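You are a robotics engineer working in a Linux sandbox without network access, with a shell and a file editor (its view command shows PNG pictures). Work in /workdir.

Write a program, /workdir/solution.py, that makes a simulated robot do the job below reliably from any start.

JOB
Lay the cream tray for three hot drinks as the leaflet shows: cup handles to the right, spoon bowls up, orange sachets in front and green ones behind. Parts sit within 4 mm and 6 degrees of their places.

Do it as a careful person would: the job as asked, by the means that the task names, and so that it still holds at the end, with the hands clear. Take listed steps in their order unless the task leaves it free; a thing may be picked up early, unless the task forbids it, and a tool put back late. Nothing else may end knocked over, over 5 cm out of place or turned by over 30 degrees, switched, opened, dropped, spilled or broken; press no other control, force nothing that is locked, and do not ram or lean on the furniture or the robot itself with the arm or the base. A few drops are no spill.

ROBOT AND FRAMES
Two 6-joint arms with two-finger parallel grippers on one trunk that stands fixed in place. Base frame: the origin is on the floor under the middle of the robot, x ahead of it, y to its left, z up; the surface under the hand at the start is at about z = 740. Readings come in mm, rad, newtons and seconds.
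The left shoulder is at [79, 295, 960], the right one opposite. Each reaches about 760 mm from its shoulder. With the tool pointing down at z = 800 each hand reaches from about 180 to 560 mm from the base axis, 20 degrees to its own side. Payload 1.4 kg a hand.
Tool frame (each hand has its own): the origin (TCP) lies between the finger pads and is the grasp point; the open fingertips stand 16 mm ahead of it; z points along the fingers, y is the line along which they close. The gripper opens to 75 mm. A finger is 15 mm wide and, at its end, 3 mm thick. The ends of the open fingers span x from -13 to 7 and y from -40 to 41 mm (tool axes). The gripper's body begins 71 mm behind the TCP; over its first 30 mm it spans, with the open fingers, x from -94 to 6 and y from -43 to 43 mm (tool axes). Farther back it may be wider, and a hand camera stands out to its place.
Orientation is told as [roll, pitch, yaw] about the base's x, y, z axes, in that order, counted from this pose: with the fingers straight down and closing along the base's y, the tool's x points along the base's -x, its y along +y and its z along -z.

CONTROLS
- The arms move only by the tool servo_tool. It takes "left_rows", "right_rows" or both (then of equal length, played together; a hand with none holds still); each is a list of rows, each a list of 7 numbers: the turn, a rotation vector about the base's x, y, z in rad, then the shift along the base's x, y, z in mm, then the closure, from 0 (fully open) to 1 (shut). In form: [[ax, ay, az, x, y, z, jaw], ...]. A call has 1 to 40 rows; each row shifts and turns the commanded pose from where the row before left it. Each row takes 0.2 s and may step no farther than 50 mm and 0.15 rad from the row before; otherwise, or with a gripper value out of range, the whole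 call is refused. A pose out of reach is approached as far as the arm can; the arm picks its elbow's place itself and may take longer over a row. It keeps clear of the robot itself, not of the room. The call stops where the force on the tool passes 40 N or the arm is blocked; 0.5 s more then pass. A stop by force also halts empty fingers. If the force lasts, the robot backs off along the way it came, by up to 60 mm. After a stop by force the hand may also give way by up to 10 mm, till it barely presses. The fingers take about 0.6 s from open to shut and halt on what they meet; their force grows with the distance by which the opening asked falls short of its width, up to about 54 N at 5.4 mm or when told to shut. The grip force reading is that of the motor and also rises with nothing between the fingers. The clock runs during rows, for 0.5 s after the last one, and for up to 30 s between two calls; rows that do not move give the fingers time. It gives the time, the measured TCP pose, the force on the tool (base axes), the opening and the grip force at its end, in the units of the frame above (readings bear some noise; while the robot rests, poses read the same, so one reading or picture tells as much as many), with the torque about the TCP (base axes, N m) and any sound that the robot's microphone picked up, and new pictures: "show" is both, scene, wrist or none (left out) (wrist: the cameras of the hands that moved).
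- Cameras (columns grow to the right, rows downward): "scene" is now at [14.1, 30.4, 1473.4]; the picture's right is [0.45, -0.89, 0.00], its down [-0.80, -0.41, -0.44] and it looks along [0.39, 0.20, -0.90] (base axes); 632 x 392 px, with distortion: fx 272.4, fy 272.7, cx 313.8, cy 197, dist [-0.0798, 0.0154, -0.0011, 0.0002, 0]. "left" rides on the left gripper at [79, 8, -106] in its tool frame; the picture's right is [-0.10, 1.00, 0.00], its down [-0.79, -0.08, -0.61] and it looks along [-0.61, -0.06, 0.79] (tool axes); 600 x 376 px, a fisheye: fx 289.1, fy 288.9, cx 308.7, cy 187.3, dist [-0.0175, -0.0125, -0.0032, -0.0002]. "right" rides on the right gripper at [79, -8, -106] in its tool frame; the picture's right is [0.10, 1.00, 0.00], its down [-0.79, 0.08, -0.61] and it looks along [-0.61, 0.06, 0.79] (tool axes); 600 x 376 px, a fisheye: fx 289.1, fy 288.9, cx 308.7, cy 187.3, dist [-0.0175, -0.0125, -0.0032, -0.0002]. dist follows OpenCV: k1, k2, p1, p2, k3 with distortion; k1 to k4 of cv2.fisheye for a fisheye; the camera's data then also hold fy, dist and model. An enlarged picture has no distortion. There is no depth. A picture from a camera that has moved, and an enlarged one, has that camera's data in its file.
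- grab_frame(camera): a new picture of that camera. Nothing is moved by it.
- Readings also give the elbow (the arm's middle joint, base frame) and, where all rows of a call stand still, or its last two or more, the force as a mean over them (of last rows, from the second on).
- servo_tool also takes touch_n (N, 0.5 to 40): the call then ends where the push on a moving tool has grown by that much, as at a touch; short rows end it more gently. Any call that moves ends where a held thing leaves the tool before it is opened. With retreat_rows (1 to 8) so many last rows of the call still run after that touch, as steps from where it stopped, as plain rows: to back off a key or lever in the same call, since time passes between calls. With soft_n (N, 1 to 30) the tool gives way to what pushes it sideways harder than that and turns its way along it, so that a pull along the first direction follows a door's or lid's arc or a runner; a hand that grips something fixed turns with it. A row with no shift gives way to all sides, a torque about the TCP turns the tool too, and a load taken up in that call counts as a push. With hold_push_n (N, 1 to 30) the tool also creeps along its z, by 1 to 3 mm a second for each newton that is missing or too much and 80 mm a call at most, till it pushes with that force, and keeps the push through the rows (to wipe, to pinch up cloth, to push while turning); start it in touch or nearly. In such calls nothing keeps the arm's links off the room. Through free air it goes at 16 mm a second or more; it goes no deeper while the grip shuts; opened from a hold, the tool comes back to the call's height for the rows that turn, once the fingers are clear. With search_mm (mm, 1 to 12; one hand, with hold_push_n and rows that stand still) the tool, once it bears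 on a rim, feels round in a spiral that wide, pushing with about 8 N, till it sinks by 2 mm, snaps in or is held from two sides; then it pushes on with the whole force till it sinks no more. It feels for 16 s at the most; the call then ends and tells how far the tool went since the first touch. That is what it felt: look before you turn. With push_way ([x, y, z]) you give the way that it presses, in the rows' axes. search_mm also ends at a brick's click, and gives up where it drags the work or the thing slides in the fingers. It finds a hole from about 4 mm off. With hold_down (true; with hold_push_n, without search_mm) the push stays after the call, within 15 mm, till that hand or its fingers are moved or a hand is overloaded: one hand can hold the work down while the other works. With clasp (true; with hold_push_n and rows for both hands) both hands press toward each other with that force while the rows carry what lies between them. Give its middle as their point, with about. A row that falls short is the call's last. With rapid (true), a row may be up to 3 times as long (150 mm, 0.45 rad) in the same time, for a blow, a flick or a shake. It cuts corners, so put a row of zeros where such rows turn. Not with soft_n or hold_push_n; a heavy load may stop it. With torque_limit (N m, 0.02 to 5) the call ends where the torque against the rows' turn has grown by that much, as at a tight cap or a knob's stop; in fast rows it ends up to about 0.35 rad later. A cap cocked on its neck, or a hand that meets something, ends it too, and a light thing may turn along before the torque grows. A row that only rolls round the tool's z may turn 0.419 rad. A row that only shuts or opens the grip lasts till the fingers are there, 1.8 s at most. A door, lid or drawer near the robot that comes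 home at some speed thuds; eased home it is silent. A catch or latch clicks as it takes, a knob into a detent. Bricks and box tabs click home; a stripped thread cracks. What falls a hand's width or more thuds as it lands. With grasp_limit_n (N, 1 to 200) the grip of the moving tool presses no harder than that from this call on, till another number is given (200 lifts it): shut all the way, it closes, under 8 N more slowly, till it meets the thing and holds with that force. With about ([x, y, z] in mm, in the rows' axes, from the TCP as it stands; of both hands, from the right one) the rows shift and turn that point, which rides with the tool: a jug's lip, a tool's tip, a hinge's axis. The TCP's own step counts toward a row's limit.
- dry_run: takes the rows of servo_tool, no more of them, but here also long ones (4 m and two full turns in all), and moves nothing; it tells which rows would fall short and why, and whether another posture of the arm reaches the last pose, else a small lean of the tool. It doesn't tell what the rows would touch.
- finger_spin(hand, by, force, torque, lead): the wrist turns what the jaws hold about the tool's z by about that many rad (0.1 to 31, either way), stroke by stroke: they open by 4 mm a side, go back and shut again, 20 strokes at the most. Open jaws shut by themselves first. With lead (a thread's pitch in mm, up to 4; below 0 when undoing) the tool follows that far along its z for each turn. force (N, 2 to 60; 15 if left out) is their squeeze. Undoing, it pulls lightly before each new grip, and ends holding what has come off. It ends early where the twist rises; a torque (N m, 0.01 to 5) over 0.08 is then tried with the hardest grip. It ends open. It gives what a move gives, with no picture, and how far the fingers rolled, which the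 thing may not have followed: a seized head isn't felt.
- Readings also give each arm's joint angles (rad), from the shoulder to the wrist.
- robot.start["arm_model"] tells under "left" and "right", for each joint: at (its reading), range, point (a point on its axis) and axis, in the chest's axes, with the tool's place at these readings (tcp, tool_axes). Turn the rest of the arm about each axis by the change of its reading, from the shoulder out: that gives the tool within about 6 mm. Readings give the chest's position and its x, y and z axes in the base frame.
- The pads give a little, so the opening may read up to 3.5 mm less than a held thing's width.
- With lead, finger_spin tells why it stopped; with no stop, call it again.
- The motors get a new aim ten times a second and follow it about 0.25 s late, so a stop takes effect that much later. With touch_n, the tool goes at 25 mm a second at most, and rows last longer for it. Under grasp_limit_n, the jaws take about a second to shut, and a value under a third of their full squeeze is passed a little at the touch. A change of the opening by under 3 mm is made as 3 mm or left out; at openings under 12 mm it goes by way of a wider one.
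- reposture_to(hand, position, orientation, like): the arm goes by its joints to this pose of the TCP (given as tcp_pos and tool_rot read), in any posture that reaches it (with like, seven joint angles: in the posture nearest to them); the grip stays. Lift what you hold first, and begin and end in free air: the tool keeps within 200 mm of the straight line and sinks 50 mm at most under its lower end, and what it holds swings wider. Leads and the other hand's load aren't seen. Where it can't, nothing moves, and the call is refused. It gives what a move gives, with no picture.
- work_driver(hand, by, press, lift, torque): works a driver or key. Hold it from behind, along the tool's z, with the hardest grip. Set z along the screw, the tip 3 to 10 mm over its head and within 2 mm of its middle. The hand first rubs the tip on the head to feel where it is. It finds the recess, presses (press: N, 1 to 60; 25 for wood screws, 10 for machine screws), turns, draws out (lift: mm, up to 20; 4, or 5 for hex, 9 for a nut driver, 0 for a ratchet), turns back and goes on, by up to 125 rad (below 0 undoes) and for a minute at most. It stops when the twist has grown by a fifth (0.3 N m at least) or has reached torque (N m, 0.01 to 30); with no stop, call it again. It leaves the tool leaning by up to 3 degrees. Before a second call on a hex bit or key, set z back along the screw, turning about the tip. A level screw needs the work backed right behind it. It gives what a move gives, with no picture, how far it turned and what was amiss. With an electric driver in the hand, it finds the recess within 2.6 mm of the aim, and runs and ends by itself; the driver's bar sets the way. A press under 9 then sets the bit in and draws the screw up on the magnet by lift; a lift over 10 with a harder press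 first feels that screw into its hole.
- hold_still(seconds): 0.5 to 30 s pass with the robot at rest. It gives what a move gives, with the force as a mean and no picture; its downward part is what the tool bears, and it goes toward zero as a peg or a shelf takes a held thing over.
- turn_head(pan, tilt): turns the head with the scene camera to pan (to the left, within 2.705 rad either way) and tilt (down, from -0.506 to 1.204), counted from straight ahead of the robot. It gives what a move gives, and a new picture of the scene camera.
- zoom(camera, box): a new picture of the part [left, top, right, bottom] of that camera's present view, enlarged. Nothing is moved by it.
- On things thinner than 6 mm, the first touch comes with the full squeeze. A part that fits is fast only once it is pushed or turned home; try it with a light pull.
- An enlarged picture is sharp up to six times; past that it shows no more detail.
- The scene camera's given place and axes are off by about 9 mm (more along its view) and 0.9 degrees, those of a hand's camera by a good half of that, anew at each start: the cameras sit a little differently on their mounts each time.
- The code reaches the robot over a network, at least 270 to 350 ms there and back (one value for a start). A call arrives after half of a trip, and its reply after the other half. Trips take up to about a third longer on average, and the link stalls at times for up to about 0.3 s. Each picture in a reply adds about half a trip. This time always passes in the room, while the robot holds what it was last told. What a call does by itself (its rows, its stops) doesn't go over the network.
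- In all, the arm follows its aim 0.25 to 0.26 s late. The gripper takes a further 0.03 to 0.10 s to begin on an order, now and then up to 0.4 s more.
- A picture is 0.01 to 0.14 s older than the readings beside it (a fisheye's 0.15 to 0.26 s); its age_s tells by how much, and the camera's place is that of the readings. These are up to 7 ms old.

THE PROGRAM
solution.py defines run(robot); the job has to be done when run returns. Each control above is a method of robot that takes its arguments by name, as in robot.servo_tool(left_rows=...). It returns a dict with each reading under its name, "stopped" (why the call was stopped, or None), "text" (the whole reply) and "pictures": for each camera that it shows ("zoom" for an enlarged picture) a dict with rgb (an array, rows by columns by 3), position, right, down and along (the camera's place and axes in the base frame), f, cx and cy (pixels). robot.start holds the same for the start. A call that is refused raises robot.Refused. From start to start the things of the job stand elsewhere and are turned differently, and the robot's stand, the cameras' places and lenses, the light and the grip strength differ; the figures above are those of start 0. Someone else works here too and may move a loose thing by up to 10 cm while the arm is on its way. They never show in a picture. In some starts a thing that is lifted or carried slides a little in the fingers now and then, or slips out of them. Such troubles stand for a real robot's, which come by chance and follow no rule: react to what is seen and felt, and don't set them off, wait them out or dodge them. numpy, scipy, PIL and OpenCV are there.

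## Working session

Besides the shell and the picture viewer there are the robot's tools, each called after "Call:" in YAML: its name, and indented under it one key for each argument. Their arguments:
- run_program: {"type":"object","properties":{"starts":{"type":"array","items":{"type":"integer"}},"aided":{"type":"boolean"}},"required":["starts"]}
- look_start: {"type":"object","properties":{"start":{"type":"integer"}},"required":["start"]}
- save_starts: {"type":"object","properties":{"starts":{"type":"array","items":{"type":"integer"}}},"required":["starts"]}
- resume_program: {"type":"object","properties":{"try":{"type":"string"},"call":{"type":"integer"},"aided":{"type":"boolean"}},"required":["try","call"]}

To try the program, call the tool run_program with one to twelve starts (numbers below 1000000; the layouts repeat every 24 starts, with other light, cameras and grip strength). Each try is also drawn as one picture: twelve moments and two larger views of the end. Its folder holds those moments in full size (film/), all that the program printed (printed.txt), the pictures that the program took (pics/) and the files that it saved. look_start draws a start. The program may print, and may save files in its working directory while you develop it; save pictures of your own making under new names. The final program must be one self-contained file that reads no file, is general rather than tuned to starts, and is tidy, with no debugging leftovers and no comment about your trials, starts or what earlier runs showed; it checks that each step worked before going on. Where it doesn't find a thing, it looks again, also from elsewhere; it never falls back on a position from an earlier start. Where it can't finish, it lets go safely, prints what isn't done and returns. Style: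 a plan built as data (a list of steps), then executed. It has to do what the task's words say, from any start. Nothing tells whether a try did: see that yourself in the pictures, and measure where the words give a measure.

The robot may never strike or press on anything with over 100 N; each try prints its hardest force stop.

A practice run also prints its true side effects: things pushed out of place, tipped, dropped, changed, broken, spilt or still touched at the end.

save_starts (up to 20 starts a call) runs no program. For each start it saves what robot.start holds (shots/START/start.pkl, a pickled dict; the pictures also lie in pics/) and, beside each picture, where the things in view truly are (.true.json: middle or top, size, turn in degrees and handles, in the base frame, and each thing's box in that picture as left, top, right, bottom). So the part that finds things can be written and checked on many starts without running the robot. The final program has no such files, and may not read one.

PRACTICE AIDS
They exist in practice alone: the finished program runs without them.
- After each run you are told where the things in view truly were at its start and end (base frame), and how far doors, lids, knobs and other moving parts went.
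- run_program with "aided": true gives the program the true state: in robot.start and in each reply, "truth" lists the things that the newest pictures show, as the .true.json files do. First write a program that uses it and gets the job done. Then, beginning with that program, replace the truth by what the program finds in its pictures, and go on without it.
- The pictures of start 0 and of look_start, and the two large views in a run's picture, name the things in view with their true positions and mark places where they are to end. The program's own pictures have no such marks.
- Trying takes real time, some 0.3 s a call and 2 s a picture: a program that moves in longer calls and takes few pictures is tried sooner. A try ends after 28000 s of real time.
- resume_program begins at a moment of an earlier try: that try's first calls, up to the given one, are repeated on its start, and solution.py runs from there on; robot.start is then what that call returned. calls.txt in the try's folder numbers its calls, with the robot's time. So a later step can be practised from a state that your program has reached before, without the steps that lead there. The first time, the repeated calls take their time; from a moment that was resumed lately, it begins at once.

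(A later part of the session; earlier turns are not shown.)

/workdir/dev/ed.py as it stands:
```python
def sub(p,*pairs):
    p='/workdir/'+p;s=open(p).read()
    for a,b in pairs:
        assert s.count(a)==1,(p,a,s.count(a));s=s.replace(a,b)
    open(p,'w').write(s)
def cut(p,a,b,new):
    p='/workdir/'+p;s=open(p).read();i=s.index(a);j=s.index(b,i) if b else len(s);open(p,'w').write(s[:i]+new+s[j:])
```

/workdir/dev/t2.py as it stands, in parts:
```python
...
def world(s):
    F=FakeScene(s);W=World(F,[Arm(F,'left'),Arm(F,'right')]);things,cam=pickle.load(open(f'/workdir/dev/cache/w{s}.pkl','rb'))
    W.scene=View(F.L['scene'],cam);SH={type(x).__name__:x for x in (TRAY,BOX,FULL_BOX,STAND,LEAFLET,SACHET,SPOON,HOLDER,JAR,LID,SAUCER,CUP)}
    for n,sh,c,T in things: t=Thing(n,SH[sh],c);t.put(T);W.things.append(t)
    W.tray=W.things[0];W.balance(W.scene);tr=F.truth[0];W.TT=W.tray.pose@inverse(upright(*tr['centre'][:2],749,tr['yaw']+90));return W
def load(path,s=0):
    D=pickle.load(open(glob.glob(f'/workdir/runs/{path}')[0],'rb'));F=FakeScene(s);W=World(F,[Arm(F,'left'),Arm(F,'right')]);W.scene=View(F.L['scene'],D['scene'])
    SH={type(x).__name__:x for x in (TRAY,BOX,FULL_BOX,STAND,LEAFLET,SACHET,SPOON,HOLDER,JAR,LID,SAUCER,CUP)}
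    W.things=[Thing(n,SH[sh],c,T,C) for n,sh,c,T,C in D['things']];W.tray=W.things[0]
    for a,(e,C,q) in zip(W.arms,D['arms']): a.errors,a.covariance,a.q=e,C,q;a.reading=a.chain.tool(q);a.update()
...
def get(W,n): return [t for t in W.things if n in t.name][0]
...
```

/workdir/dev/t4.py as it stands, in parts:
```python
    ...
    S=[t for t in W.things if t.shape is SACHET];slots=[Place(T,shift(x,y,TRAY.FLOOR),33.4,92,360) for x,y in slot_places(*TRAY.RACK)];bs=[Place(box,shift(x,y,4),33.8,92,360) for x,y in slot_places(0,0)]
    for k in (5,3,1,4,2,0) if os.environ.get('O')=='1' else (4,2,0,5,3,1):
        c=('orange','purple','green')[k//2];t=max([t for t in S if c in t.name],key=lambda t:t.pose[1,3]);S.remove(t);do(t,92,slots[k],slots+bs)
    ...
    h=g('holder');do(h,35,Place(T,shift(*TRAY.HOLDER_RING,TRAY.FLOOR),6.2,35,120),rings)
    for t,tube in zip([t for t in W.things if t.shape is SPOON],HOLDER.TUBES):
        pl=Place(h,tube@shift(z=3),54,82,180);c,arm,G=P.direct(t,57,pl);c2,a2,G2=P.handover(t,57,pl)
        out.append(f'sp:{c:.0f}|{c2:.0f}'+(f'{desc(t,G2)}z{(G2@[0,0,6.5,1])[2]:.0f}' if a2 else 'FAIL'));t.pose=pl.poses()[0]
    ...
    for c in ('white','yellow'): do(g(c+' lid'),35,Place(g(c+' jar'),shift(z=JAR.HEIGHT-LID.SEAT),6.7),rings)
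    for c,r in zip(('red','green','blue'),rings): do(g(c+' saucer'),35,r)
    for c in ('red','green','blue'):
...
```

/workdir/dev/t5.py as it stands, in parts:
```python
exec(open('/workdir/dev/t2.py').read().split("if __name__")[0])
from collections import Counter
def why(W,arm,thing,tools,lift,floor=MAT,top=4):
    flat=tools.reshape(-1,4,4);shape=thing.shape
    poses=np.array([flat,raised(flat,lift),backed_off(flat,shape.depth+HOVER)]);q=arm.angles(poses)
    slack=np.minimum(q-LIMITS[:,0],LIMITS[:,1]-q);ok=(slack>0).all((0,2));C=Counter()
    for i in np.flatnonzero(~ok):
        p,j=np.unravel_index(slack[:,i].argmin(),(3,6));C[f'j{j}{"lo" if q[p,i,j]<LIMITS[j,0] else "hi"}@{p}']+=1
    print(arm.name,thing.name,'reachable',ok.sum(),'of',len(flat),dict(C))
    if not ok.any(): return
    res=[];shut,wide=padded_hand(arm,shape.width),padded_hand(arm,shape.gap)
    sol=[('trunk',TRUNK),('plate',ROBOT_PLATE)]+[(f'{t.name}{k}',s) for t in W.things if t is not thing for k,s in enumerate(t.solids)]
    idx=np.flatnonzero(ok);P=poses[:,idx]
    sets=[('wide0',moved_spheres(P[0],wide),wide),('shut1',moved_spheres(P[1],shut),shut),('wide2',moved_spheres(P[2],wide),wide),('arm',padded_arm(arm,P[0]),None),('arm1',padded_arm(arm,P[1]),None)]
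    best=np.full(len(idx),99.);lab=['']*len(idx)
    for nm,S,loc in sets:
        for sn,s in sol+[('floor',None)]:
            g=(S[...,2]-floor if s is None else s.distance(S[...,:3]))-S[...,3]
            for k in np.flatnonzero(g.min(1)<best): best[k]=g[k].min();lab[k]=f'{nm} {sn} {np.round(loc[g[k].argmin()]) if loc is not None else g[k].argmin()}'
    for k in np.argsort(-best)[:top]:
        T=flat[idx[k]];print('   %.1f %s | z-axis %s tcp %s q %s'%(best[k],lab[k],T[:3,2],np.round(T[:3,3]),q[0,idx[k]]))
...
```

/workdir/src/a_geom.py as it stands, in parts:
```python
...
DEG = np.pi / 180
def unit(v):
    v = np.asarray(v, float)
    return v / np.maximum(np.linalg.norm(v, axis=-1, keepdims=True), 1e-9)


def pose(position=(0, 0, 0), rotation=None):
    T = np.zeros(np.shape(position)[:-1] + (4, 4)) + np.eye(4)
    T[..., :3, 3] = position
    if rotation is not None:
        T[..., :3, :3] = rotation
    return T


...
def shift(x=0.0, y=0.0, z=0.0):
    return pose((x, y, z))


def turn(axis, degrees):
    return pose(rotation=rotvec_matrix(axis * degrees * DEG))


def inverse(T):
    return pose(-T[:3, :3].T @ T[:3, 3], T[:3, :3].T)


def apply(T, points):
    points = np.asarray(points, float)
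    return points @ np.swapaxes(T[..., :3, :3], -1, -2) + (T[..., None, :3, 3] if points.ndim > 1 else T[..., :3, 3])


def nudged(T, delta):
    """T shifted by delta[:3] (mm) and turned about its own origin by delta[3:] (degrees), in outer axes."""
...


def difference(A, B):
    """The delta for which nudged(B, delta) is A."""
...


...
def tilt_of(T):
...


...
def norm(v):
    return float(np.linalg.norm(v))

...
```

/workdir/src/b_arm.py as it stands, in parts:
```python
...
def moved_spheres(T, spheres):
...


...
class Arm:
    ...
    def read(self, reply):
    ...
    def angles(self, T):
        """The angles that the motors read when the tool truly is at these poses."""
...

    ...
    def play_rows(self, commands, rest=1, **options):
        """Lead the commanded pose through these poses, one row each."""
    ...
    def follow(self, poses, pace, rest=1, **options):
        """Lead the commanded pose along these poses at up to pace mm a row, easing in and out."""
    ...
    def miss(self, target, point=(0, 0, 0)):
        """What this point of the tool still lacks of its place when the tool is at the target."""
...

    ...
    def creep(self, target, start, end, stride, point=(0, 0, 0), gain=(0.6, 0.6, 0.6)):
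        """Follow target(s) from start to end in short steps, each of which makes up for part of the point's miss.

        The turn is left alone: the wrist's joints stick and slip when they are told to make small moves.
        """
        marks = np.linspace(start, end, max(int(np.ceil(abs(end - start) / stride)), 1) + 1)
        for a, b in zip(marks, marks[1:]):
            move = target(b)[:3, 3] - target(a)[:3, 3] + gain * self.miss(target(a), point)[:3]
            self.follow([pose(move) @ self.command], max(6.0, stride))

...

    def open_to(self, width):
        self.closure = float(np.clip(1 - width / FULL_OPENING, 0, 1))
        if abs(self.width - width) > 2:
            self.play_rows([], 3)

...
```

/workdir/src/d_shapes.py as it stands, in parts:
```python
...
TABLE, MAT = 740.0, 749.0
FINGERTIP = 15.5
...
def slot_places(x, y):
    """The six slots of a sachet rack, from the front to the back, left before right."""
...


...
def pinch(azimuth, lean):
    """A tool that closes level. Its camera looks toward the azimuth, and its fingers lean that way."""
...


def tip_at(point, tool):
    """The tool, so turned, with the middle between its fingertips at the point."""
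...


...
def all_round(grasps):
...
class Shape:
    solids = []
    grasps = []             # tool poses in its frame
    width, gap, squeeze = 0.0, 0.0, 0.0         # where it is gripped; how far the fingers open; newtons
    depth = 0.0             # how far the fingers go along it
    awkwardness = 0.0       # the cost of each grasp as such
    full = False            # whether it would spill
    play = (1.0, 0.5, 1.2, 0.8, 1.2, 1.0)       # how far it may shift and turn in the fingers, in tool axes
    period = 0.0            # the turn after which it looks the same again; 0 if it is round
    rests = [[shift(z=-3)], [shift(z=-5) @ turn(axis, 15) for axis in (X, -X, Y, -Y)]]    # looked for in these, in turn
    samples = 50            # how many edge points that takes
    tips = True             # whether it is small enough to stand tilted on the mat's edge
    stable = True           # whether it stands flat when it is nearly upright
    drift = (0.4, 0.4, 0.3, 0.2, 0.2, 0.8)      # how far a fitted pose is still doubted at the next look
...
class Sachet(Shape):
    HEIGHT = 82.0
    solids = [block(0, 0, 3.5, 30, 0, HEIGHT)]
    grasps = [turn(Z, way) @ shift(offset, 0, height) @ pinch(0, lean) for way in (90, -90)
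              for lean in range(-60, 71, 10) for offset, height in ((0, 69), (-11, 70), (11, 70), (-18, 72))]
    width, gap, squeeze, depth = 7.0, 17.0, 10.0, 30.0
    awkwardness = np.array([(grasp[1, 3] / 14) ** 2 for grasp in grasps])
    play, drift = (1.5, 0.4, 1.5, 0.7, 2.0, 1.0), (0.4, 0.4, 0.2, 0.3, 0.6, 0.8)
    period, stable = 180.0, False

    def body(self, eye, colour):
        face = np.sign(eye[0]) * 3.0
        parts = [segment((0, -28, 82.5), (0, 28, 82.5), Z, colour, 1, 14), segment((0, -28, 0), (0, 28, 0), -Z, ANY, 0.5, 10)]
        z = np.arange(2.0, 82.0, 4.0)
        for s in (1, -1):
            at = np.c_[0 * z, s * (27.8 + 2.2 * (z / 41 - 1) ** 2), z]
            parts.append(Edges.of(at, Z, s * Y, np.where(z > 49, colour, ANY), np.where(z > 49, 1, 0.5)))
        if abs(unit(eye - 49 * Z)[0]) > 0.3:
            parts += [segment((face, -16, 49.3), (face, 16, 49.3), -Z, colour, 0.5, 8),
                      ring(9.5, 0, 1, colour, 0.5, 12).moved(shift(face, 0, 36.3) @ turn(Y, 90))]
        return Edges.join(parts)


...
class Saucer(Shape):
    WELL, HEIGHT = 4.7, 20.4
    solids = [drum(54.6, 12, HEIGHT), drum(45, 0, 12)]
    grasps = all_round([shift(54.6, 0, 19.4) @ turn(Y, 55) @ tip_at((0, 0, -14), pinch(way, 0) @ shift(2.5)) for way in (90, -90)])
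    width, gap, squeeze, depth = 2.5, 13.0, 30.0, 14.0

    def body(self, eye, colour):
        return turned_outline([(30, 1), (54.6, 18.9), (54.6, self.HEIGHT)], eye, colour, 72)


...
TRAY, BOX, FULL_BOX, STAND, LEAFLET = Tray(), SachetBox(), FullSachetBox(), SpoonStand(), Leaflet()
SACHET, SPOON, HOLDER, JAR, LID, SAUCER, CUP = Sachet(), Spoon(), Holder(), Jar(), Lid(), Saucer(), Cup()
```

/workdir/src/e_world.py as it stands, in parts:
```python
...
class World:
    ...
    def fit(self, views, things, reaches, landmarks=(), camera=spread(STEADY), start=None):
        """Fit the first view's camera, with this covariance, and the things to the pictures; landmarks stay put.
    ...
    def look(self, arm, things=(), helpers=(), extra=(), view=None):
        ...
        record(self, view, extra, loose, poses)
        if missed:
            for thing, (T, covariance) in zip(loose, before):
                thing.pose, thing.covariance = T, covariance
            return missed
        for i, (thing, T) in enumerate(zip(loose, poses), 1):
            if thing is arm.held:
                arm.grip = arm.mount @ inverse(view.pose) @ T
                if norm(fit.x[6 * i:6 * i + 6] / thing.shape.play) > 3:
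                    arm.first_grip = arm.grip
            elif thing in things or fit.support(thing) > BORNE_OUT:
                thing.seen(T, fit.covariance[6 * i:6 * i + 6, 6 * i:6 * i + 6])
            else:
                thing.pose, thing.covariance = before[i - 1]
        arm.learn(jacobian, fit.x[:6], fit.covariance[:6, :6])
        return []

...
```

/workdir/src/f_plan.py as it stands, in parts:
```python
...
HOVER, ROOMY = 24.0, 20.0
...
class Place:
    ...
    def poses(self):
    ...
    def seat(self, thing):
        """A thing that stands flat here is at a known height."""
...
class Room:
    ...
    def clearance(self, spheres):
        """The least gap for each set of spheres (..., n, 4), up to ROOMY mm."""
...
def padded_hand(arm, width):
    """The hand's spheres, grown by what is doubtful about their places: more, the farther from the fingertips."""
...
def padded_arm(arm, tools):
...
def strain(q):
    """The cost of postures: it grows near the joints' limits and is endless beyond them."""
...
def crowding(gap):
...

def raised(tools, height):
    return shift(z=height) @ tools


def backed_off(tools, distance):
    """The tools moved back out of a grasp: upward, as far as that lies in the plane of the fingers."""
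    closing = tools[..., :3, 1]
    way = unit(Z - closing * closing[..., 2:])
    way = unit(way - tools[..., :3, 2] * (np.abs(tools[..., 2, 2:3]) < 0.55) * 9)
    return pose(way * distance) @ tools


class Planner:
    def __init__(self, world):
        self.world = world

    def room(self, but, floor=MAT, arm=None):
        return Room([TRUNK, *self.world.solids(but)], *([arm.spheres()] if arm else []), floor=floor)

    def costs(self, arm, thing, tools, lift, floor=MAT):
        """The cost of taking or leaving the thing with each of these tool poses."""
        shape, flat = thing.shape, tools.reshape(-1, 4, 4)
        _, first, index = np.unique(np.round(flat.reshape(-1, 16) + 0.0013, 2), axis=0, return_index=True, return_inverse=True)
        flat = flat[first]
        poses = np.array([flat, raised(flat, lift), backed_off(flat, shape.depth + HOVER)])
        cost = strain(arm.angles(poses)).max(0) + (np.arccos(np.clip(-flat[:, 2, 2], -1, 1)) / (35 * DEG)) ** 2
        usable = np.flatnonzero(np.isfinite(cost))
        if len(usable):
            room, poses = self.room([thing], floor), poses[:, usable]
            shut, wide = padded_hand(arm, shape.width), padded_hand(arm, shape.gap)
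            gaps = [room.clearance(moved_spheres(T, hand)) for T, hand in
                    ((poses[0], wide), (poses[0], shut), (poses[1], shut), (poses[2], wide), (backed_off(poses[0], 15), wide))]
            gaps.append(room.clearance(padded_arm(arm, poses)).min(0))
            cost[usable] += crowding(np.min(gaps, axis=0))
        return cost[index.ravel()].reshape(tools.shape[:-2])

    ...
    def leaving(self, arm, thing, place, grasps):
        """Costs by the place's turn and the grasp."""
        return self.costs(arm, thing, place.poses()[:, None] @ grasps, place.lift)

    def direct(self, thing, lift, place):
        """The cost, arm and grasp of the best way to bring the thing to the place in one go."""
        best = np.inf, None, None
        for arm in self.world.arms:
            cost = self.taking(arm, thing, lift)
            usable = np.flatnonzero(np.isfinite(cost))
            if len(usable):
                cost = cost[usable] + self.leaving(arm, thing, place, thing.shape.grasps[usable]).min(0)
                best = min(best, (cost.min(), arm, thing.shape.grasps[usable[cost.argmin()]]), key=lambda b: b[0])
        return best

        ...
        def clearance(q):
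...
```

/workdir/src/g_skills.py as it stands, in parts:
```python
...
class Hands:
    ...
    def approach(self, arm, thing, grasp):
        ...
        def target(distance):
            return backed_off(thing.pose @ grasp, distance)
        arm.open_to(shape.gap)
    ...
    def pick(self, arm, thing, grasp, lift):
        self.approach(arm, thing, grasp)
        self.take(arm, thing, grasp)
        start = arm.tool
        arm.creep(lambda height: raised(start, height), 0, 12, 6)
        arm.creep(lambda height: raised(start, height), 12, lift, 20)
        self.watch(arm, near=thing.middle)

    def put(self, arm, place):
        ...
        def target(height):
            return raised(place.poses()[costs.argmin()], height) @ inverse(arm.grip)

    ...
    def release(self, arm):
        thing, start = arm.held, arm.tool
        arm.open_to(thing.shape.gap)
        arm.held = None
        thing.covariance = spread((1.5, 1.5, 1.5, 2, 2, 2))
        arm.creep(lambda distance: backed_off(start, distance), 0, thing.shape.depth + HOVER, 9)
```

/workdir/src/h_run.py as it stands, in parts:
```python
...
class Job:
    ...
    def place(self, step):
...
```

```bash
cd /workdir; cat > dev/e.py <<'EOF'
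exec(open('/workdir/dev/ed.py').read())
sub('src/d_shapes.py',("width, gap, squeeze, depth = 2.5, 13.0, 30.0, 14.0","width, gap, squeeze, depth, rise = 3.0, 12.5, 30.0, 14.0, 3.0"),
("    awkwardness = 0.0  ","    rise = 0.0              # how far the hand goes up as it lets go, to keep its lower finger clear\n    awkwardness = 0.0  "))
sub('src/f_plan.py',("tools, lift, floor=MAT):","tools, lift, floor=MAT, rise=0.0):"),
("((poses[0], wide), (poses[0], shut), (poses[1], shut), (poses[2], wide), (backed_off(poses[0], 15), wide))]",
 "((raised(poses[0], rise), wide), (poses[0], shut), (poses[1], shut), (poses[2], wide),\n                     (raised(backed_off(poses[0], 15), rise), wide))]"),
("@ grasps, place.lift)","@ grasps, place.lift, rise=thing.shape.rise)"))
sub('src/g_skills.py',('''        thing, start = arm.held, arm.tool
        arm.open_to(thing.shape.gap)
''','''        thing, start = arm.held, raised(arm.tool, arm.held.shape.rise)
        arm.open_to(thing.shape.gap, thing.shape.rise)
'''))
sub('src/b_arm.py',("def open_to(self, width):","def open_to(self, width, rise=0.0):"),("            self.play_rows([], 3)","            self.play_rows([self.command, shift(z=rise) @ self.command], 1)"))
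sub('src/e_world.py',("if norm(fit.x[6 * i:6 * i + 6] / thing.shape.play) > 3:","if extra or norm(fit.x[6 * i:6 * i + 6] / thing.shape.play) > 3:"))
EOF
python3 dev/e.py; cat > dev/t.py <<'EOF'
exec(open('/workdir/dev/t5.py').read().split("if __name__=='__main__':\n    W=world(0)")[0])
W=world(13);T=W.tray;L,R=W.arms;box=get(W,'box');print(T.pose[:3,3],get(W,'leaflet').pose[:3,3])
S=[t for t in W.things if t.shape is SACHET]
for t in (S[0],S[5]):
    for a in (L,R): why(W,a,t,t.pose@SACHET.grasps,92,top=2)
for k in (4,5,1):
    for a in (L,R): why(W,a,S[0],T.pose@shift(*slot_places(*TRAY.RACK)[k],4.6)@SACHET.grasps,92,top=2)
W=world(7);T=W.tray;L,R=W.arms;box=get(W,'box');print(T.pose[:3,3],get(W,'leaflet').pose[:3,3])
S=[t for t in W.things if t.shape is SACHET]
for t in (S[0],S[5]):
    for a in (L,R): why(W,a,t,t.pose@SACHET.grasps,92,top=2)
for k in (4,5,1):
    for a in (L,R): why(W,a,S[0],T.pose@shift(*slot_places(*TRAY.RACK)[k],4.6)@SACHET.grasps,92,top=2)
EOF
python3 dev/t.py
```

```text
[473.55 129.26 749.  ] [656.21  95.04 740.02]
left green sachet reachable 6 of 112 {'j5hi@0': 29, 'j2lo@0': 29, 'j3hi@1': 45, 'j2lo@2': 1, 'j2lo@1': 2}
   5.8 wide0 orange sachet0 [  1.  14. -21.   6.] | z-axis [-0.   -0.87 -0.5 ] tcp [ 526. -130.  825.] q [ 0.58  1.17  0.88  0.31  0.76 -0.64]
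   3.1 wide0 orange sachet0 [ -1.  16. -31.   8.] | z-axis [-0.   -0.87 -0.5 ] tcp [ 526. -137.  823.] q [ 0.59  1.19  0.84  0.32  0.77 -0.63]
right green sachet reachable 48 of 112 {'j3hi@1': 59, 'j2lo@1': 4, 'j2lo@2': 1}
   6.4 wide0 spoon1 [  83.   -8. -119.   28.] | z-axis [-0.01  0.34 -0.94] tcp [ 526. -166.  825.] q [ 0.25  0.91  1.09  1.05  1.23 -1.31]
   6.2 wide0 orange sachet0 [  1. -14. -21.   6.] | z-axis [-0.01  0.34 -0.94] tcp [ 526. -137.  823.] q [ 0.31  0.95  1.03  1.05  1.24 -1.25]
left orange sachet reachable 0 of 112 {'j5hi@0': 36, 'j3hi@1': 40, 'j2lo@0': 36}
right orange sachet reachable 0 of 112 {'j3hi@1': 48, 'j2lo@0': 18, 'j2lo@2': 37, 'j3hi@2': 9}
left green sachet reachable 4 of 112 {'j2lo@2': 16, 'j3hi@1': 54, 'j2lo@1': 25, 'j2lo@0': 8, 'j3hi@2': 5}
   23.5 wide0 tray0 [-4. 10. 14.  2.] | z-axis [ 0.   -0.64 -0.77] tcp [573. 168. 826.] q [-0.02  1.2   0.82  1.12  0.87  1.56]
   21.5 wide0 tray0 [-4. 10. 14.  2.] | z-axis [ 0.   -0.64 -0.77] tcp [573. 175. 824.] q [-0.03  1.21  0.81  1.13  0.87  1.54]
right green sachet reachable 0 of 112 {'j3hi@1': 41, 'j2lo@0': 40, 'j5hi@0': 4, 'j5hi@2': 27}
left green sachet reachable 20 of 112 {'j2lo@1': 16, 'j2lo@2': 8, 'j2lo@0': 16, 'j3hi@1': 52}
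   19.8 wide0 tray2 [  83.    8. -119.   28.] | z-axis [ 0.   -0.87 -0.5 ] tcp [573. 134. 826.] q [ 0.09  1.11  0.92  0.94  0.53 -1.39]
   17.9 wide0 tray2 [  83.    8. -119.   28.] | z-axis [ 0.   -0.87 -0.5 ] tcp [573. 127. 824.] q [ 0.1   1.11  0.93  0.91  0.53 -1.36]
right green sachet reachable 2 of 112 {'j3hi@1': 48, 'j2lo@0': 54, 'j2lo@1': 2, 'j5hi@0': 4, 'j5hi@2': 2}
   -1.9 wide0 tray2 [  83.   -8. -119.   28.] | z-axis [-0.01  0.94 -0.34] tcp [573.  98. 826.] q [ 0.46  1.28  0.77  0.19  0.57 -0.61]
   -3.3 wide0 tray2 [  83.   -8. -119.   28.] | z-axis [-0.01  0.94 -0.34] tcp [573. 105. 824.] q [ 0.47  1.3   0.74  0.19  0.57 -0.59]
left green sachet reachable 49 of 112 {'j3hi@1': 57, 'j2lo@2': 2, 'j2lo@1': 4}
   25.4 wide0 tray9 [  83.    8. -119.   28.] | z-axis [ 0.   -0.87 -0.5 ] tcp [519. 134. 826.] q [ 0.1   0.86  1.39  0.7   0.53 -1.37]
   24.4 wide0 tray0 [ 5. 10. 14.  2.] | z-axis [ 0.   -0.77 -0.64] tcp [519. 134. 826.] q [ 0.15  0.84  1.35  0.76  0.71 -1.34]
right green sachet reachable 8 of 112 {'j3hi@1': 49, 'j2lo@0': 30, 'j2lo@1': 6, 'j5hi@0': 4, 'j5hi@2': 13, 'j2lo@2': 2}
   23.5 wide0 tray11 [  83.   -8. -119.   28.] | z-axis [-0.    0.87 -0.5 ] tcp [519. 127. 824.] q [ 0.59  1.13  0.96  0.27  0.76 -0.65]
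   21.8 wide2 orange sachet0 [  83.   -8. -119.   28.] | z-axis [-0.    0.87 -0.5 ] tcp [519. 116. 823.] q [ 0.57  1.1   1.02  0.25  0.75 -0.67]
[427.36 304.32 749.  ] [626.52 321.04 740.05]
left green sachet reachable 33 of 112 {'j5hi@0': 19, 'j3hi@1': 54, 'j2lo@2': 3, 'j2lo@0': 1, 'j2lo@1': 2}
   7.4 wide0 orange sachet0 [  2.  12. -12.   4.] | z-axis [-0.01 -0.34 -0.94] tcp [476.  45. 825.] q [ 0.52  0.87  1.16  0.92  1.27 -1.03]
   6.4 wide0 orange sachet0 [  1.  14. -21.   6.] | z-axis [-0.01 -0.5  -0.87] tcp [476.  45. 825.] q [ 0.47  0.8   1.32  0.76  1.1  -1.06]
right green sachet reachable 20 of 112 {'j3hi@1': 53, 'j2lo@0': 6, 'j2lo@2': 3, 'j2lo@1': 6, 'j5hi@0': 24}
   -3.1 wide0 spoon1 [  83.   -8. -119.   28.] | z-axis [ 0.    0.5  -0.87] tcp [475.  38. 823.] q [ 0.61  0.96  1.03  0.8   1.15 -0.87]
   -13.2 wide0 spoon1 [  83.   -8. -119.   28.] | z-axis [ 0.    0.5  -0.87] tcp [475.  27. 822.] q [ 0.6   0.94  1.09  0.78  1.14 -0.89]
left orange sachet reachable 12 of 112 {'j5hi@0': 16, 'j2lo@1': 5, 'j2lo@2': 3, 'j2lo@0': 24, 'j3hi@1': 52}
   4.8 wide0 orange sachet0 [ -1. -16. -31.   8.] | z-axis [-0.01 -0.77 -0.64] tcp [529. -26. 825.] q [ 0.45  1.02  1.05  0.59  0.8  -0.94]
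   3.6 wide0 green sachet0 [  1. -14. -21.   6.] | z-axis [-0.01 -0.77 -0.64] tcp [528. -33. 823.] q [ 0.46  1.03  1.03  0.59  0.81 -0.93]
right orange sachet reachable 36 of 112 {'j3hi@1': 54, 'j2lo@0': 8, 'j2lo@2': 5, 'j2lo@1': 7, 'j5hi@0': 2}
   6.4 wide0 green sachet0 [  1.  14. -21.   6.] | z-axis [ 0.    0.5  -0.87] tcp [528. -62. 825.] q [ 0.39  0.99  0.98  0.94  1.09 -1.11]
   5.2 wide0 green sachet0 [  1.  14. -21.   6.] | z-axis [ 0.    0.5  -0.87] tcp [528. -55. 823.] q [ 0.4   1.    0.96  0.94  1.09 -1.1 ]
left green sachet reachable 46 of 112 {'j3hi@1': 54, 'j3hi@2': 12}
   23.3 wide0 tray0 [ 5. 10. 14.  2.] | z-axis [ 0.01  0.64 -0.77] tcp [527. 341. 826.] q [0.07 0.9  1.17 1.11 2.27 1.65]
   23.1 wide0 tray0 [ -4. -10.  14.   2.] | z-axis [ 0.  0. -1.] tcp [527. 341. 826.] q [-0.18  0.91  1.11  1.11  1.57  1.38]
right green sachet reachable 0 of 112 {'j3hi@1': 32, 'j2lo@0': 36, 'j5hi@0': 4, 'j5hi@2': 40}
left green sachet reachable 38 of 112 {'j3hi@2': 10, 'j3hi@1': 64}
   23.1 wide0 tray0 [ -4. -10.  14.   2.] | z-axis [ 0.  0. -1.] tcp [526. 271. 826.] q [-0.03  0.87  1.18  1.08  1.57  1.53]
   23.1 wide0 tray0 [ -4. -10.  14.   2.] | z-axis [ 0.  0. -1.] tcp [527. 307. 826.] q [ 0.08  0.87  1.17  1.08  1.57 -1.5 ]
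right green sachet reachable 0 of 112 {'j3hi@1': 35, 'j2lo@0': 36, 'j5hi@0': 4, 'j5hi@2': 37}
left green sachet reachable 80 of 112 {'j3hi@2': 10, 'j3hi@1': 8, 'j5hi@2': 6, 'j5lo@2': 8}
   23.5 wide0 tray0 [-4. 10. 14.  2.] | z-axis [ 0.01  0.64 -0.77] tcp [473. 308. 826.] q [ 0.31  0.92  1.4   1.06  2.23 -1.19]
   23.3 wide0 tray0 [ 5. 10. 14.  2.] | z-axis [ 0.01  0.64 -0.77] tcp [472. 272. 826.] q [0.24 0.77 1.42 1.13 2.25 1.87]
right green sachet reachable 0 of 112 {'j3hi@1': 32, 'j2lo@0': 34, 'j2lo@1': 2, 'j5hi@0': 4, 'j5hi@2': 40}
```

```bash
cd /workdir; cat > dev/e.py <<'EOF'
exec(open('/workdir/dev/ed.py').read())
sub('src/b_arm.py',('''            move = target(b)[:3, 3] - target(a)[:3, 3] + gain * self.miss(target(a), point)[:3]
            self.follow([pose(move) @ self.command], max(6.0, stride))''','''            move = difference(target(b), target(a)) + np.r_[gain * self.miss(target(a), point)[:3], 0, 0, 0]
            self.follow([nudged(self.command, move)], max(6.0, stride))'''))
sub('src/d_shapes.py',("    awkwardness = 0.0  ","    lean = 0.0              # how far it is leaned toward the robot on its way up or down, to spare the arm's reach\n    awkwardness = 0.0  "),
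("width, gap, squeeze, depth = 7.0, 17.0, 10.0, 30.0","width, gap, squeeze, depth, lean = 7.0, 17.0, 10.0, 30.0, 12.0"))
cut('src/f_plan.py','def raised(','class Planner','''def raised(tools, height):
    return shift(z=height) @ tools


def leaned(tools, pivots, degrees):
    return pose(pivots) @ turn(Y, -degrees) @ pose(-pivots) @ tools


def lifted(shape, tools, foot, height):
    """The tools that have lifted a thing off this point."""
    return raised(leaned(tools, foot, shape.lean * np.clip(height / 25, 0, 1)), height)


def backed_off(shape, tools, distance):
    """The tools moved back out of a grasp: upward, as far as that lies in the plane of the fingers."""
    closing = tools[..., :3, 1]
    way = unit(Z - closing * closing[..., 2:])
    way = unit(way - tools[..., :3, 2] * (np.abs(tools[..., 2, 2:3]) < 0.55) * 9)
    tips = apply(tools, FINGERTIP * Z)
    return pose(way * distance) @ leaned(tools, tips, shape.lean * np.clip(distance / shape.depth, 0, 1))


''')
cut('src/f_plan.py','    def costs(','    def direct(','''    def costs(self, arm, thing, tools, foot, lift, floor=MAT, rise=0.0):
        """The cost of taking or leaving the thing with each of these tool poses."""
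        shape, flat = thing.shape, tools.reshape(-1, 4, 4)
        _, first, index = np.unique(np.round(flat.reshape(-1, 16) + 0.0013, 2), axis=0, return_index=True, return_inverse=True)
        flat = flat[first]
        holding = np.array([lifted(shape, flat, foot, height) for height in (0, 12, 25, lift)])
        free = np.array([backed_off(shape, raised(flat, rise), shape.depth * share + hover)
                         for share, hover in ((0, 0), (0.5, 0), (1, 0), (1, HOVER))])
        poses = np.vstack([holding, free])
        cost = strain(arm.angles(poses)).max(0) + (np.arccos(np.clip(-flat[:, 2, 2], -1, 1)) / (35 * DEG)) ** 2
        usable = np.flatnonzero(np.isfinite(cost))
        if len(usable):
            room = self.room([thing], floor)
            gaps = [room.clearance(moved_spheres(holding[:, usable], padded_hand(arm, shape.width))),
                    room.clearance(moved_spheres(free[:, usable], padded_hand(arm, shape.gap))),
                    room.clearance(padded_arm(arm, holding[::3, usable]))]
            cost[usable] += crowding(np.vstack(gaps).min(0))
        return cost[index.ravel()].reshape(tools.shape[:-2])

    def taking(self, arm, thing, lift):
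        floor = min(MAT, apply(thing.pose, thing.shape.skin)[:, 2].min() + 18 * np.sin(tilt_of(thing.pose) * DEG))
        tools = thing.pose @ thing.shape.grasps
        return self.costs(arm, thing, tools, thing.pose[:3, 3], lift, floor) + thing.shape.awkwardness

    def leaving(self, arm, thing, place, grasps):
        """Costs by the place's turn and the grasp."""
        poses = place.poses()
        return self.costs(arm, thing, poses[:, None] @ grasps, poses[0, :3, 3], place.lift, rise=thing.shape.rise)

''')
sub('src/g_skills.py',("return backed_off(thing.pose @ grasp, distance)","return backed_off(shape, thing.pose @ grasp, distance)"),
('''        start = arm.tool
        arm.creep(lambda height: raised(start, height), 0, 12, 6)
        arm.creep(lambda height: raised(start, height), 12, lift, 20)
''','''        start, foot = arm.tool, thing.pose[:3, 3]
        for low, high, stride in ((0, 25, 9), (25, lift, 25)):
            arm.creep(lambda height: lifted(thing.shape, start, foot, height), low, high, stride, arm.grip[:3, 3])
'''),
("            return raised(place.poses()[costs.argmin()], height) @ inverse(arm.grip)","            seat = place.poses()[costs.argmin()]\n            return lifted(thing.shape, seat @ inverse(arm.grip), seat[:3, 3], height)"),
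("backed_off(start, distance)","backed_off(thing.shape, start, distance)"))
sub('dev/t2.py',("749,tr['yaw']+90));return W","749,tr['yaw']+90))\n    if os.environ.get('TRUE'):\n        M=inverse(W.TT)\n        for t in W.things: t.pose=M@t.pose\n    return W"))
sub('dev/t5.py',("poses=np.array([flat,raised(flat,lift),backed_off(flat,shape.depth+HOVER)])","foot=thing.pose[:3,3] if foot is None else foot;poses=np.array([flat,lifted(shape,flat,foot,lift),backed_off(shape,flat,shape.depth+HOVER)])"),("floor=MAT,top=4)","floor=MAT,top=4,foot=None)"))
sub('dev/t4.py',("for k in (5,3,1,4,2,0) if os.environ.get('O')=='1' else (4,2,0,5,3,1):","for k in map(int,os.environ.get('O','420531')):"),
("for c,r in zip(('red','green','blue'),rings):","for c,r in zip(('blue','green','red'),rings[::-1]):"),
("    for t,tube in zip([t for t in W.things if t.shape is SPOON],HOLDER.TUBES):","    for t,tube in zip([t for t in W.things if t.shape is SPOON],HOLDER.TUBES):\n        if os.environ.get('NOSP'): t.pose=h.pose@tube@shift(z=3);continue"))
EOF
python3 dev/e.py; (TRUE=1 NOSP=1 O=452301 python3 dev/t4.py $(seq 0 11) > /tmp/a.txt &  TRUE=1 NOSP=1 O=452301 python3 dev/t4.py $(seq 12 23) > /tmp/b.txt; wait); cat /tmp/a.txt /tmp/b.txt
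```

```text
0 4 gsac:ll20/2 gsac:ll40/6 psac:ll30/8 psac:ll30/3 osac:ll20/3 osac:ll40/7 hhol:ll67/8 wjar:ll1/0 yjar:rl39/3 wlid:ll1/0 ylid:ll10/0 bsau:ll55/6 gsau:ll55/7 rsau:FAIL rcup:ll4/0 gcup:ll5/0 bcup:ll5/0
1 11 gsac:ll40/7 gsac:rl10/15>ll40/7 psac:ll60/18>ll0/1 psac:rl10/13>ll40/8 osac:ll50/9 osac:rl20/14>ll40/7 hhol:ll52/4 wjar:ll20/1 yjar:rl30/2 wlid:ll20/1 ylid:ll30/1 bsau:ll55/6 gsau:ll55/6 rsau:ll55/11 rcup:ll6/0 gcup:ll6/0 bcup:ll5/0
2 7 gsac:ll20/3 gsac:ll40/8 psac:ll40/9 psac:ll40/5 osac:ll30/4 osac:rl10/7>ll20/3 hhol:ll30/1 wjar:ll6/0 yjar:rl30/1 wlid:ll10/0 ylid:ll10/0 bsau:ll55/7 gsau:ll55/7 rsau:FAIL rcup:ll6/0 gcup:ll6/0 bcup:ll5/0
3 7 gsac:ll20/3 gsac:ll40/8 psac:ll40/9 psac:ll40/5 osac:ll30/4 osac:rl10/7>ll20/3 hhol:ll50/5 wjar:ll0/0 yjar:rl30/1 wlid:ll0/0 ylid:ll10/0 bsau:ll55/6 gsau:ll55/6 rsau:FAIL rcup:ll5/0 gcup:ll6/0 bcup:ll5/0
4 11 gsac:ll50/9 gsac:rl10/17>ll50/9 psac:FAIL psac:rl10/15>ll50/10 osac:rl20/13>ll50/8 osac:rl20/16>ll50/8 hhol:ll58/6 wjar:ll20/1 yjar:rl30/2 wlid:ll20/1 ylid:ll30/1 bsau:ll55/6 gsau:ll54/7 rsau:ll55/10 rcup:ll5/0 gcup:ll21/1 bcup:ll11/0
5 5 gsac:ll20/2 gsac:ll40/6 psac:ll30/8 psac:ll30/4 osac:ll30/3 osac:ll50/8 hhol:ll42/3 wjar:ll0/0 yjar:rl40/3 wlid:ll0/0 ylid:ll0/0 bsau:ll55/6 gsau:ll45/5 rsau:FAIL rcup:ll6/0 gcup:ll6/0 bcup:ll5/0
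6 8 gsac:ll30/5 gsac:rl40/11>ll0/0 psac:ll50/10 psac:ll50/9 osac:ll40/6 osac:rl40/8 hhol:ll40/4 wjar:ll0/0 yjar:rl20/1 wlid:ll0/0 ylid:ll20/1 bsau:ll55/6 gsau:ll55/6 rsau:FAIL rcup:ll6/0 gcup:ll6/0 bcup:ll5/0
7 5 gsac:ll10/1 gsac:ll30/4 psac:ll20/6 psac:ll20/2 osac:ll10/2 osac:ll30/5 hhol:ll52/4 wjar:ll0/0 yjar:ll22/2 wlid:ll10/0 ylid:ll10/0 bsau:ll55/7 gsau:ll54/6 rsau:ll47/8 rcup:ll5/0 gcup:ll5/0 bcup:ll5/0
8 8 gsac:ll40/5 gsac:rl40/10>ll0/0 psac:ll50/10 psac:rl40/8 osac:ll40/6 osac:rl30/6 hhol:ll42/3 wjar:ll0/0 yjar:rl10/1 wlid:ll10/0 ylid:rl20/1 bsau:ll56/6 gsau:ll55/6 rsau:FAIL rcup:ll6/0 gcup:rl12/3 bcup:ll6/0
9 7 gsac:ll20/3 gsac:ll40/8 psac:ll40/9 psac:ll40/5 osac:ll30/4 osac:rl10/7>ll20/3 hhol:ll42/4 wjar:ll0/0 yjar:rl30/1 wlid:ll0/0 ylid:ll9/0 bsau:ll55/6 gsau:ll55/6 rsau:FAIL rcup:ll6/0 gcup:ll6/0 bcup:ll5/0
10 12 gsac:ll50/9 gsac:rl10/17>ll50/9 psac:FAIL psac:rl10/15>ll50/10 osac:rl20/13>ll50/8 osac:rl20/16>ll50/8 hhol:ll53/5 wjar:ll20/1 yjar:rl29/2 wlid:ll20/1 ylid:ll30/1 bsau:ll55/6 gsau:ll54/6 rsau:ll46/8 rcup:ll6/0 gcup:ll21/1 bcup:ll11/0
11 8 gsac:ll30/5 gsac:rl40/11>ll0/0 psac:ll50/10 psac:ll50/9 osac:ll40/6 osac:rl40/7 hhol:ll36/2 wjar:ll0/0 yjar:rl3/1 wlid:ll10/0 ylid:ll20/1 bsau:ll55/6 gsau:ll54/7 rsau:FAIL rcup:ll6/0 gcup:ll6/0 bcup:ll5/0
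12 12 gsac:ll50/9 gsac:rl10/17>ll50/9 psac:FAIL psac:rl10/15>ll50/10 osac:rl20/13>ll50/8 osac:rl20/16>ll50/8 hhol:ll59/6 wjar:ll14/1 yjar:rl30/2 wlid:ll20/1 ylid:ll30/1 bsau:ll55/7 gsau:ll54/7 rsau:ll54/10 rcup:ll5/0 gcup:ll21/1 bcup:ll11/0
13 14 gsac:ll60/10 gsac:FAIL psac:rl10/23>ll60/11 psac:FAIL osac:rl0/17>ll60/12 osac:FAIL hhol:ll20/1 wjar:ll19/4 yjar:rl30/1 wlid:ll30/1 ylid:rl29/1 bsau:ll55/6 gsau:ll54/7 rsau:ll55/10 rcup:ll12/2 gcup:rl11/1 bcup:rl4/0
14 17 gsac:ll50/9 gsac:rl10/18>ll50/10 psac:rl10/23>ll50/10 psac:rl10/16>ll50/11 osac:rl20/14>ll50/9 osac:rl20/16>ll50/9 hhol:ll48/4 wjar:ll15/3 yjar:rl30/1 wlid:ll30/1 ylid:rl30/1 bsau:ll55/6 gsau:ll54/6 rsau:ll55/10 rcup:ll6/0 gcup:rl11/1 bcup:rl5/0
15 4 gsac:ll20/2 gsac:ll40/6 psac:ll30/7 psac:ll30/4 osac:ll20/3 osac:ll40/7 hhol:ll53/7 wjar:ll6/1 yjar:rl39/3 wlid:ll0/0 ylid:ll0/0 bsau:ll55/6 gsau:ll55/6 rsau:FAIL rcup:ll5/0 gcup:ll5/0 bcup:ll5/0
16 6 gsac:ll30/3 gsac:ll50/9 psac:ll40/9 psac:ll40/6 osac:ll30/5 osac:rl10/7>ll30/3 hhol:ll40/3 wjar:ll20/1 yjar:rl40/4 wlid:ll10/0 ylid:ll10/0 bsau:ll55/7 gsau:ll55/6 rsau:FAIL rcup:ll6/0 gcup:ll6/0 bcup:ll4/0
17 4 gsac:ll20/2 gsac:ll40/6 psac:ll30/7 psac:ll30/4 osac:ll20/3 osac:ll40/7 hhol:ll40/3 wjar:ll0/0 yjar:rl39/3 wlid:ll0/0 ylid:ll0/0 bsau:ll55/7 gsau:ll40/4 rsau:FAIL rcup:ll5/0 gcup:ll5/0 bcup:ll4/0
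18 8 gsac:ll40/7 gsac:rl40/10>ll10/0 psac:rl0/15>ll40/7 psac:rl40/8 osac:ll50/8 osac:rl30/4 hhol:ll29/1 wjar:ll10/1 yjar:rl10/0 wlid:ll10/1 ylid:rl10/0 bsau:ll55/6 gsau:ll55/6 rsau:FAIL rcup:ll6/0 gcup:rl11/2 bcup:rl5/0
19 8 gsac:ll30/7 gsac:rl20/16>ll40/5 psac:ll60/24>ll30/6 psac:ll50/9 osac:ll40/8 osac:rl40/21>ll50/8 hhol:ll60/6 wjar:ll10/0 yjar:rl40/3 wlid:ll10/0 ylid:ll20/1 bsau:ll55/7 gsau:ll55/6 rsau:ll54/10 rcup:ll6/0 gcup:ll6/0 bcup:ll5/0
20 8 gsac:ll30/5 gsac:rl40/11>ll0/0 psac:ll50/10 psac:ll50/9 osac:ll40/6 osac:rl40/7 hhol:ll38/2 wjar:ll1/0 yjar:rl20/1 wlid:ll0/0 ylid:ll20/1 bsau:ll55/6 gsau:ll41/4 rsau:FAIL rcup:ll6/0 gcup:ll6/0 bcup:ll5/0
21 4 gsac:ll20/2 gsac:ll40/6 psac:ll30/8 psac:ll30/4 osac:ll20/3 osac:ll40/7 hhol:ll70/9 wjar:ll30/2 yjar:rl50/7 wlid:ll10/0 ylid:ll1/0 bsau:ll55/7 gsau:ll55/6 rsau:FAIL rcup:ll4/0 gcup:ll5/0 bcup:ll4/0
22 19 gsac:ll50/10 gsac:rl10/19>ll50/11 psac:rl10/23>ll50/10 psac:rl0/17>ll50/12 osac:rl20/14>ll50/9 osac:rl20/16>ll50/10 hhol:ll37/3 wjar:ll40/5 yjar:rl40/6 wlid:ll29/1 ylid:rl30/1 bsau:ll55/8 gsau:ll55/7 rsau:ll48/8 rcup:ll6/1 gcup:rl11/1 bcup:rl4/0
23 11 gsac:ll40/8 gsac:rl20/15>ll40/6 psac:ll60/19>ll0/1 psac:ll50/10 osac:ll50/10 osac:rl30/17>ll50/9 hhol:ll30/2 wjar:ll20/1 yjar:rl40/3 wlid:ll10/1 ylid:ll20/1 bsau:ll55/6 gsau:ll54/10 rsau:ll55/10 rcup:ll5/0 gcup:ll6/0 bcup:ll5/0
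```

```bash
cd /workdir; cat > dev/e.py <<'EOF'
exec(open('/workdir/dev/ed.py').read())
sub('src/d_shapes.py',("    grasps = all_round([shift(54.6, 0, 19.4) @ turn(Y, 55) @ tip_at((0, 0, -14), pinch(way, 0) @ shift(2.5)) for way in (90, -90)])\n",
"    grasps = all_round([shift(54.6, 0, 19.4) @ turn(Y, 55) @ turn(Z, way) @ tip_at((-2.5 + 0.17 * lean, 0, -14 + 0.08 * lean), pinch(0, lean))\n                        for way in (90, -90) for lean in (0, 12, 24)])\n"))
EOF
python3 dev/e.py; python3 - <<'EOF'
exec(open('/workdir/dev/lib.py').read())
print(shift(54.6, 0, 19.4) @ turn(Y, 55) @ tip_at((0, 0, -14), pinch(90, 0) @ shift(2.5)),SAUCER.grasps[0])
EOF
python3 dev/t6.py | grep saucer; cat > dev/t.py <<'EOF'
exec(open('/workdir/dev/t5.py').read().split("if __name__=='__main__':\n    W=world(0)")[0])
os.environ['TRUE']='1'
W=world(4);T=W.tray;L,R=W.arms;box=get(W,'box');print(T.pose[:3,3],get(W,'leaflet').pose[:3,3])
S=[t for t in W.things if t.shape is SACHET];W.things.remove(S[0]);W.things.remove(S[3])
for a in (L,R): why(W,a,S[4],S[4].pose@SACHET.grasps,92,top=3)
W=world(13);T=W.tray;L,R=W.arms;box=get(W,'box');print(T.pose[:3,3],get(W,'leaflet').pose[:3,3])
S=[t for t in W.things if t.shape is SACHET];W.things.remove(S[0])
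for t in S[3:]:
  for a in (R,): why(W,a,t,t.pose@SACHET.grasps,92,top=3)
for k in (4,5):
    for a in (L,R): P=T.pose@shift(*slot_places(*TRAY.RACK)[k],4.6);why(W,a,S[0],P@SACHET.grasps,92,top=2,foot=P[:3,3])
EOF
python3 dev/t.py
```

```text
[[-0.   -0.57 -0.82 55.83]
 [-1.    0.    0.   -2.5 ]
 [ 0.    0.82 -0.57 20.26]
 [ 0.    0.    0.    1.  ]] [[-0.   -0.57 -0.82 55.83]
 [-1.    0.    0.   -2.5 ]
 [ 0.    0.82 -0.57 20.26]
 [ 0.    0.    0.    1.  ]]
saucer lean 55 cam up [-1.21 -0.36  0.63  1.62  0.38  3.35] [55.8 -2.5 20.3] low 3.7
saucer lean 56 cam dn [-1.06 -0.16  0.83  1.82  0.58  3.56] [56.3 -3.7 20.6] low 3.5
saucer lean 58 cam dn [-0.94  0.04  1.01  2.    0.77  3.74] [56.3 -4.7 20.6] low 3.3
[470. 170. 749.] [688.74 216.87 740.08]
left purple sachet reachable 4 of 112 {'j5hi@0': 6, 'j2lo@0': 12, 'j2lo@2': 46, 'j5hi@1': 20, 'j5hi@2': 4, 'j3hi@1': 20}
   -5.6 wide0 tray2 [  83.    8. -119.   28.] | z-axis [ 0.   -0.94 -0.34] tcp [575. -89. 825.] q [ 0.45  1.26  0.81  0.18  0.56 -0.62]
   -7.3 wide0 tray2 [  83.    8. -119.   28.] | z-axis [ 0.   -0.94 -0.34] tcp [575. -96. 823.] q [ 0.46  1.29  0.77  0.18  0.57 -0.6 ]
   -7.3 wide0 tray2 [  83.    8. -119.   28.] | z-axis [ 0.   -0.94 -0.34] tcp [ 575. -118.  823.] q [ 0.49  1.36  0.63  0.22  0.6  -0.57]
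right purple sachet reachable 36 of 112 {'j3hi@1': 34, 'j2lo@2': 17, 'j2lo@1': 1, 'j2lo@0': 24}
   4.5 wide0 orange sachet0 [-10. -14. -21.   6.] | z-axis [-0.    0.34 -0.94] tcp [ 575. -118.  823.] q [0.16 1.2  0.67 1.2  1.22 1.74]
   3.5 wide0 orange sachet0 [-21. -14. -21.   6.] | z-axis [-0.    0.34 -0.94] tcp [ 575. -107.  822.] q [0.18 1.21 0.65 1.21 1.23 1.76]
   1.9 wide0 orange sachet0 [-38. -16. -31.   8.] | z-axis [-0.    0.34 -0.94] tcp [575. -96. 823.] q [0.2  1.22 0.61 1.22 1.23 1.78]
[470. 120. 749.] [652.47  84.78 740.02]
right green sachet reachable 70 of 112 {'j3hi@1': 16, 'j2lo@0': 9, 'j3hi@0': 11, 'j5lo@2': 6}
   7.4 wide0 orange sachet0 [-25. -12. -12.   4.] | z-axis [-0. -0. -1.] tcp [ 548. -245.  825.] q [ 0.2   1.04  0.87  1.22  1.57 -1.37]
   7.4 wide0 purple sachet0 [  2.  12. -12.   4.] | z-axis [-0.    0.17 -0.98] tcp [ 548. -245.  825.] q [ 0.14  0.99  0.94  1.18  1.4  -1.42]
   7.3 wide0 purple sachet0 [  2.  12. -12.   4.] | z-axis [-0.    0.34 -0.94] tcp [ 548. -245.  825.] q [ 0.08  0.97  0.98  1.15  1.22 -1.48]
right purple sachet reachable 44 of 112 {'j3hi@1': 30, 'j2lo@2': 11, 'j2lo@0': 27}
   4.9 wide0 orange sachet0 [-32. -14. -21.   6.] | z-axis [-0.    0.18 -0.98] tcp [ 575. -139.  825.] q [0.17 1.22 0.55 1.32 1.4  1.74]
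   4.4 wide0 orange sachet0 [-21. -14. -21.   6.] | z-axis [-0.    0.18 -0.98] tcp [ 575. -157.  822.] q [0.14 1.2  0.62 1.29 1.4  1.71]
   4.1 wide0 orange sachet0 [-32. -14. -21.   6.] | z-axis [-0.    0.18 -0.98] tcp [ 575. -146.  823.] q [0.16 1.21 0.58 1.31 1.4  1.73]
right orange sachet reachable 41 of 112 {'j3hi@1': 21, 'j2lo@2': 7, 'j2lo@0': 38, 'j3hi@2': 3, 'j3hi@0': 2}
   7.5 wide0 green sachet0 [  2.  12. -12.   4.] | z-axis [-0.    0.17 -0.98] tcp [ 575. -245.  825.] q [ 0.13  1.2   0.53  1.37  1.4  -1.43]
   7.4 wide0 green sachet0 [  2.  12. -12.   4.] | z-axis [-0.    0.34 -0.94] tcp [ 575. -245.  825.] q [ 0.08  1.16  0.61  1.33  1.22 -1.49]
   7.4 wide0 green sachet0 [  2. -12. -12.   4.] | z-axis [-0.  0. -1.] tcp [ 575. -209.  825.] q [0.09 1.19 0.58 1.36 1.57 1.66]
left green sachet reachable 50 of 112 {'j2lo@0': 26, 'j3hi@1': 28, 'j2lo@2': 6, 'j5lo@2': 2}
   24.4 wide0 tray0 [ 5. 10. 14.  2.] | z-axis [ 0.   -0.77 -0.64] tcp [569. 194. 826.] q [ 0.01  1.12  0.81  1.18  0.7  -1.55]
   23.5 wide0 tray0 [-4. 10. 14.  2.] | z-axis [-0.   -0.64 -0.77] tcp [569. 158. 826.] q [0.   1.18 0.86 1.08 0.87 1.57]
right green sachet reachable 0 of 112 {'j3hi@1': 17, 'j2lo@2': 36, 'j2lo@1': 3, 'j2lo@0': 5, 'j5hi@0': 14, 'j5hi@1': 30, 'j5hi@2': 7}
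left green sachet reachable 42 of 112 {'j2lo@0': 21, 'j2lo@2': 13, 'j3hi@1': 36}
   24.4 wide0 tray0 [ 5. 10. 14.  2.] | z-axis [ 0.   -0.77 -0.64] tcp [569. 124. 826.] q [ 0.15  1.08  0.89  0.98  0.71 -1.34]
   23.3 wide0 tray0 [ 5. 10. 14.  2.] | z-axis [ 0.   -0.64 -0.77] tcp [569. 124. 826.] q [ 0.2   1.1   0.79  1.07  0.89 -1.31]
right green sachet reachable 5 of 112 {'j3hi@1': 20, 'j2lo@2': 43, 'j2lo@0': 12, 'j5hi@0': 7, 'j5hi@1': 21, 'j5hi@2': 4}
   0.6 wide2 purple sachet0 [  83.   -8. -119.   28.] | z-axis [ 0.    0.87 -0.5 ] tcp [569.  88. 826.] q [ 0.48  1.33  0.54  0.58  0.69 -0.76]
   -1.9 wide0 tray2 [  83.   -8. -119.   28.] | z-axis [ 0.    0.94 -0.34] tcp [569.  88. 826.] q [ 0.45  1.23  0.88  0.14  0.56 -0.61]
```

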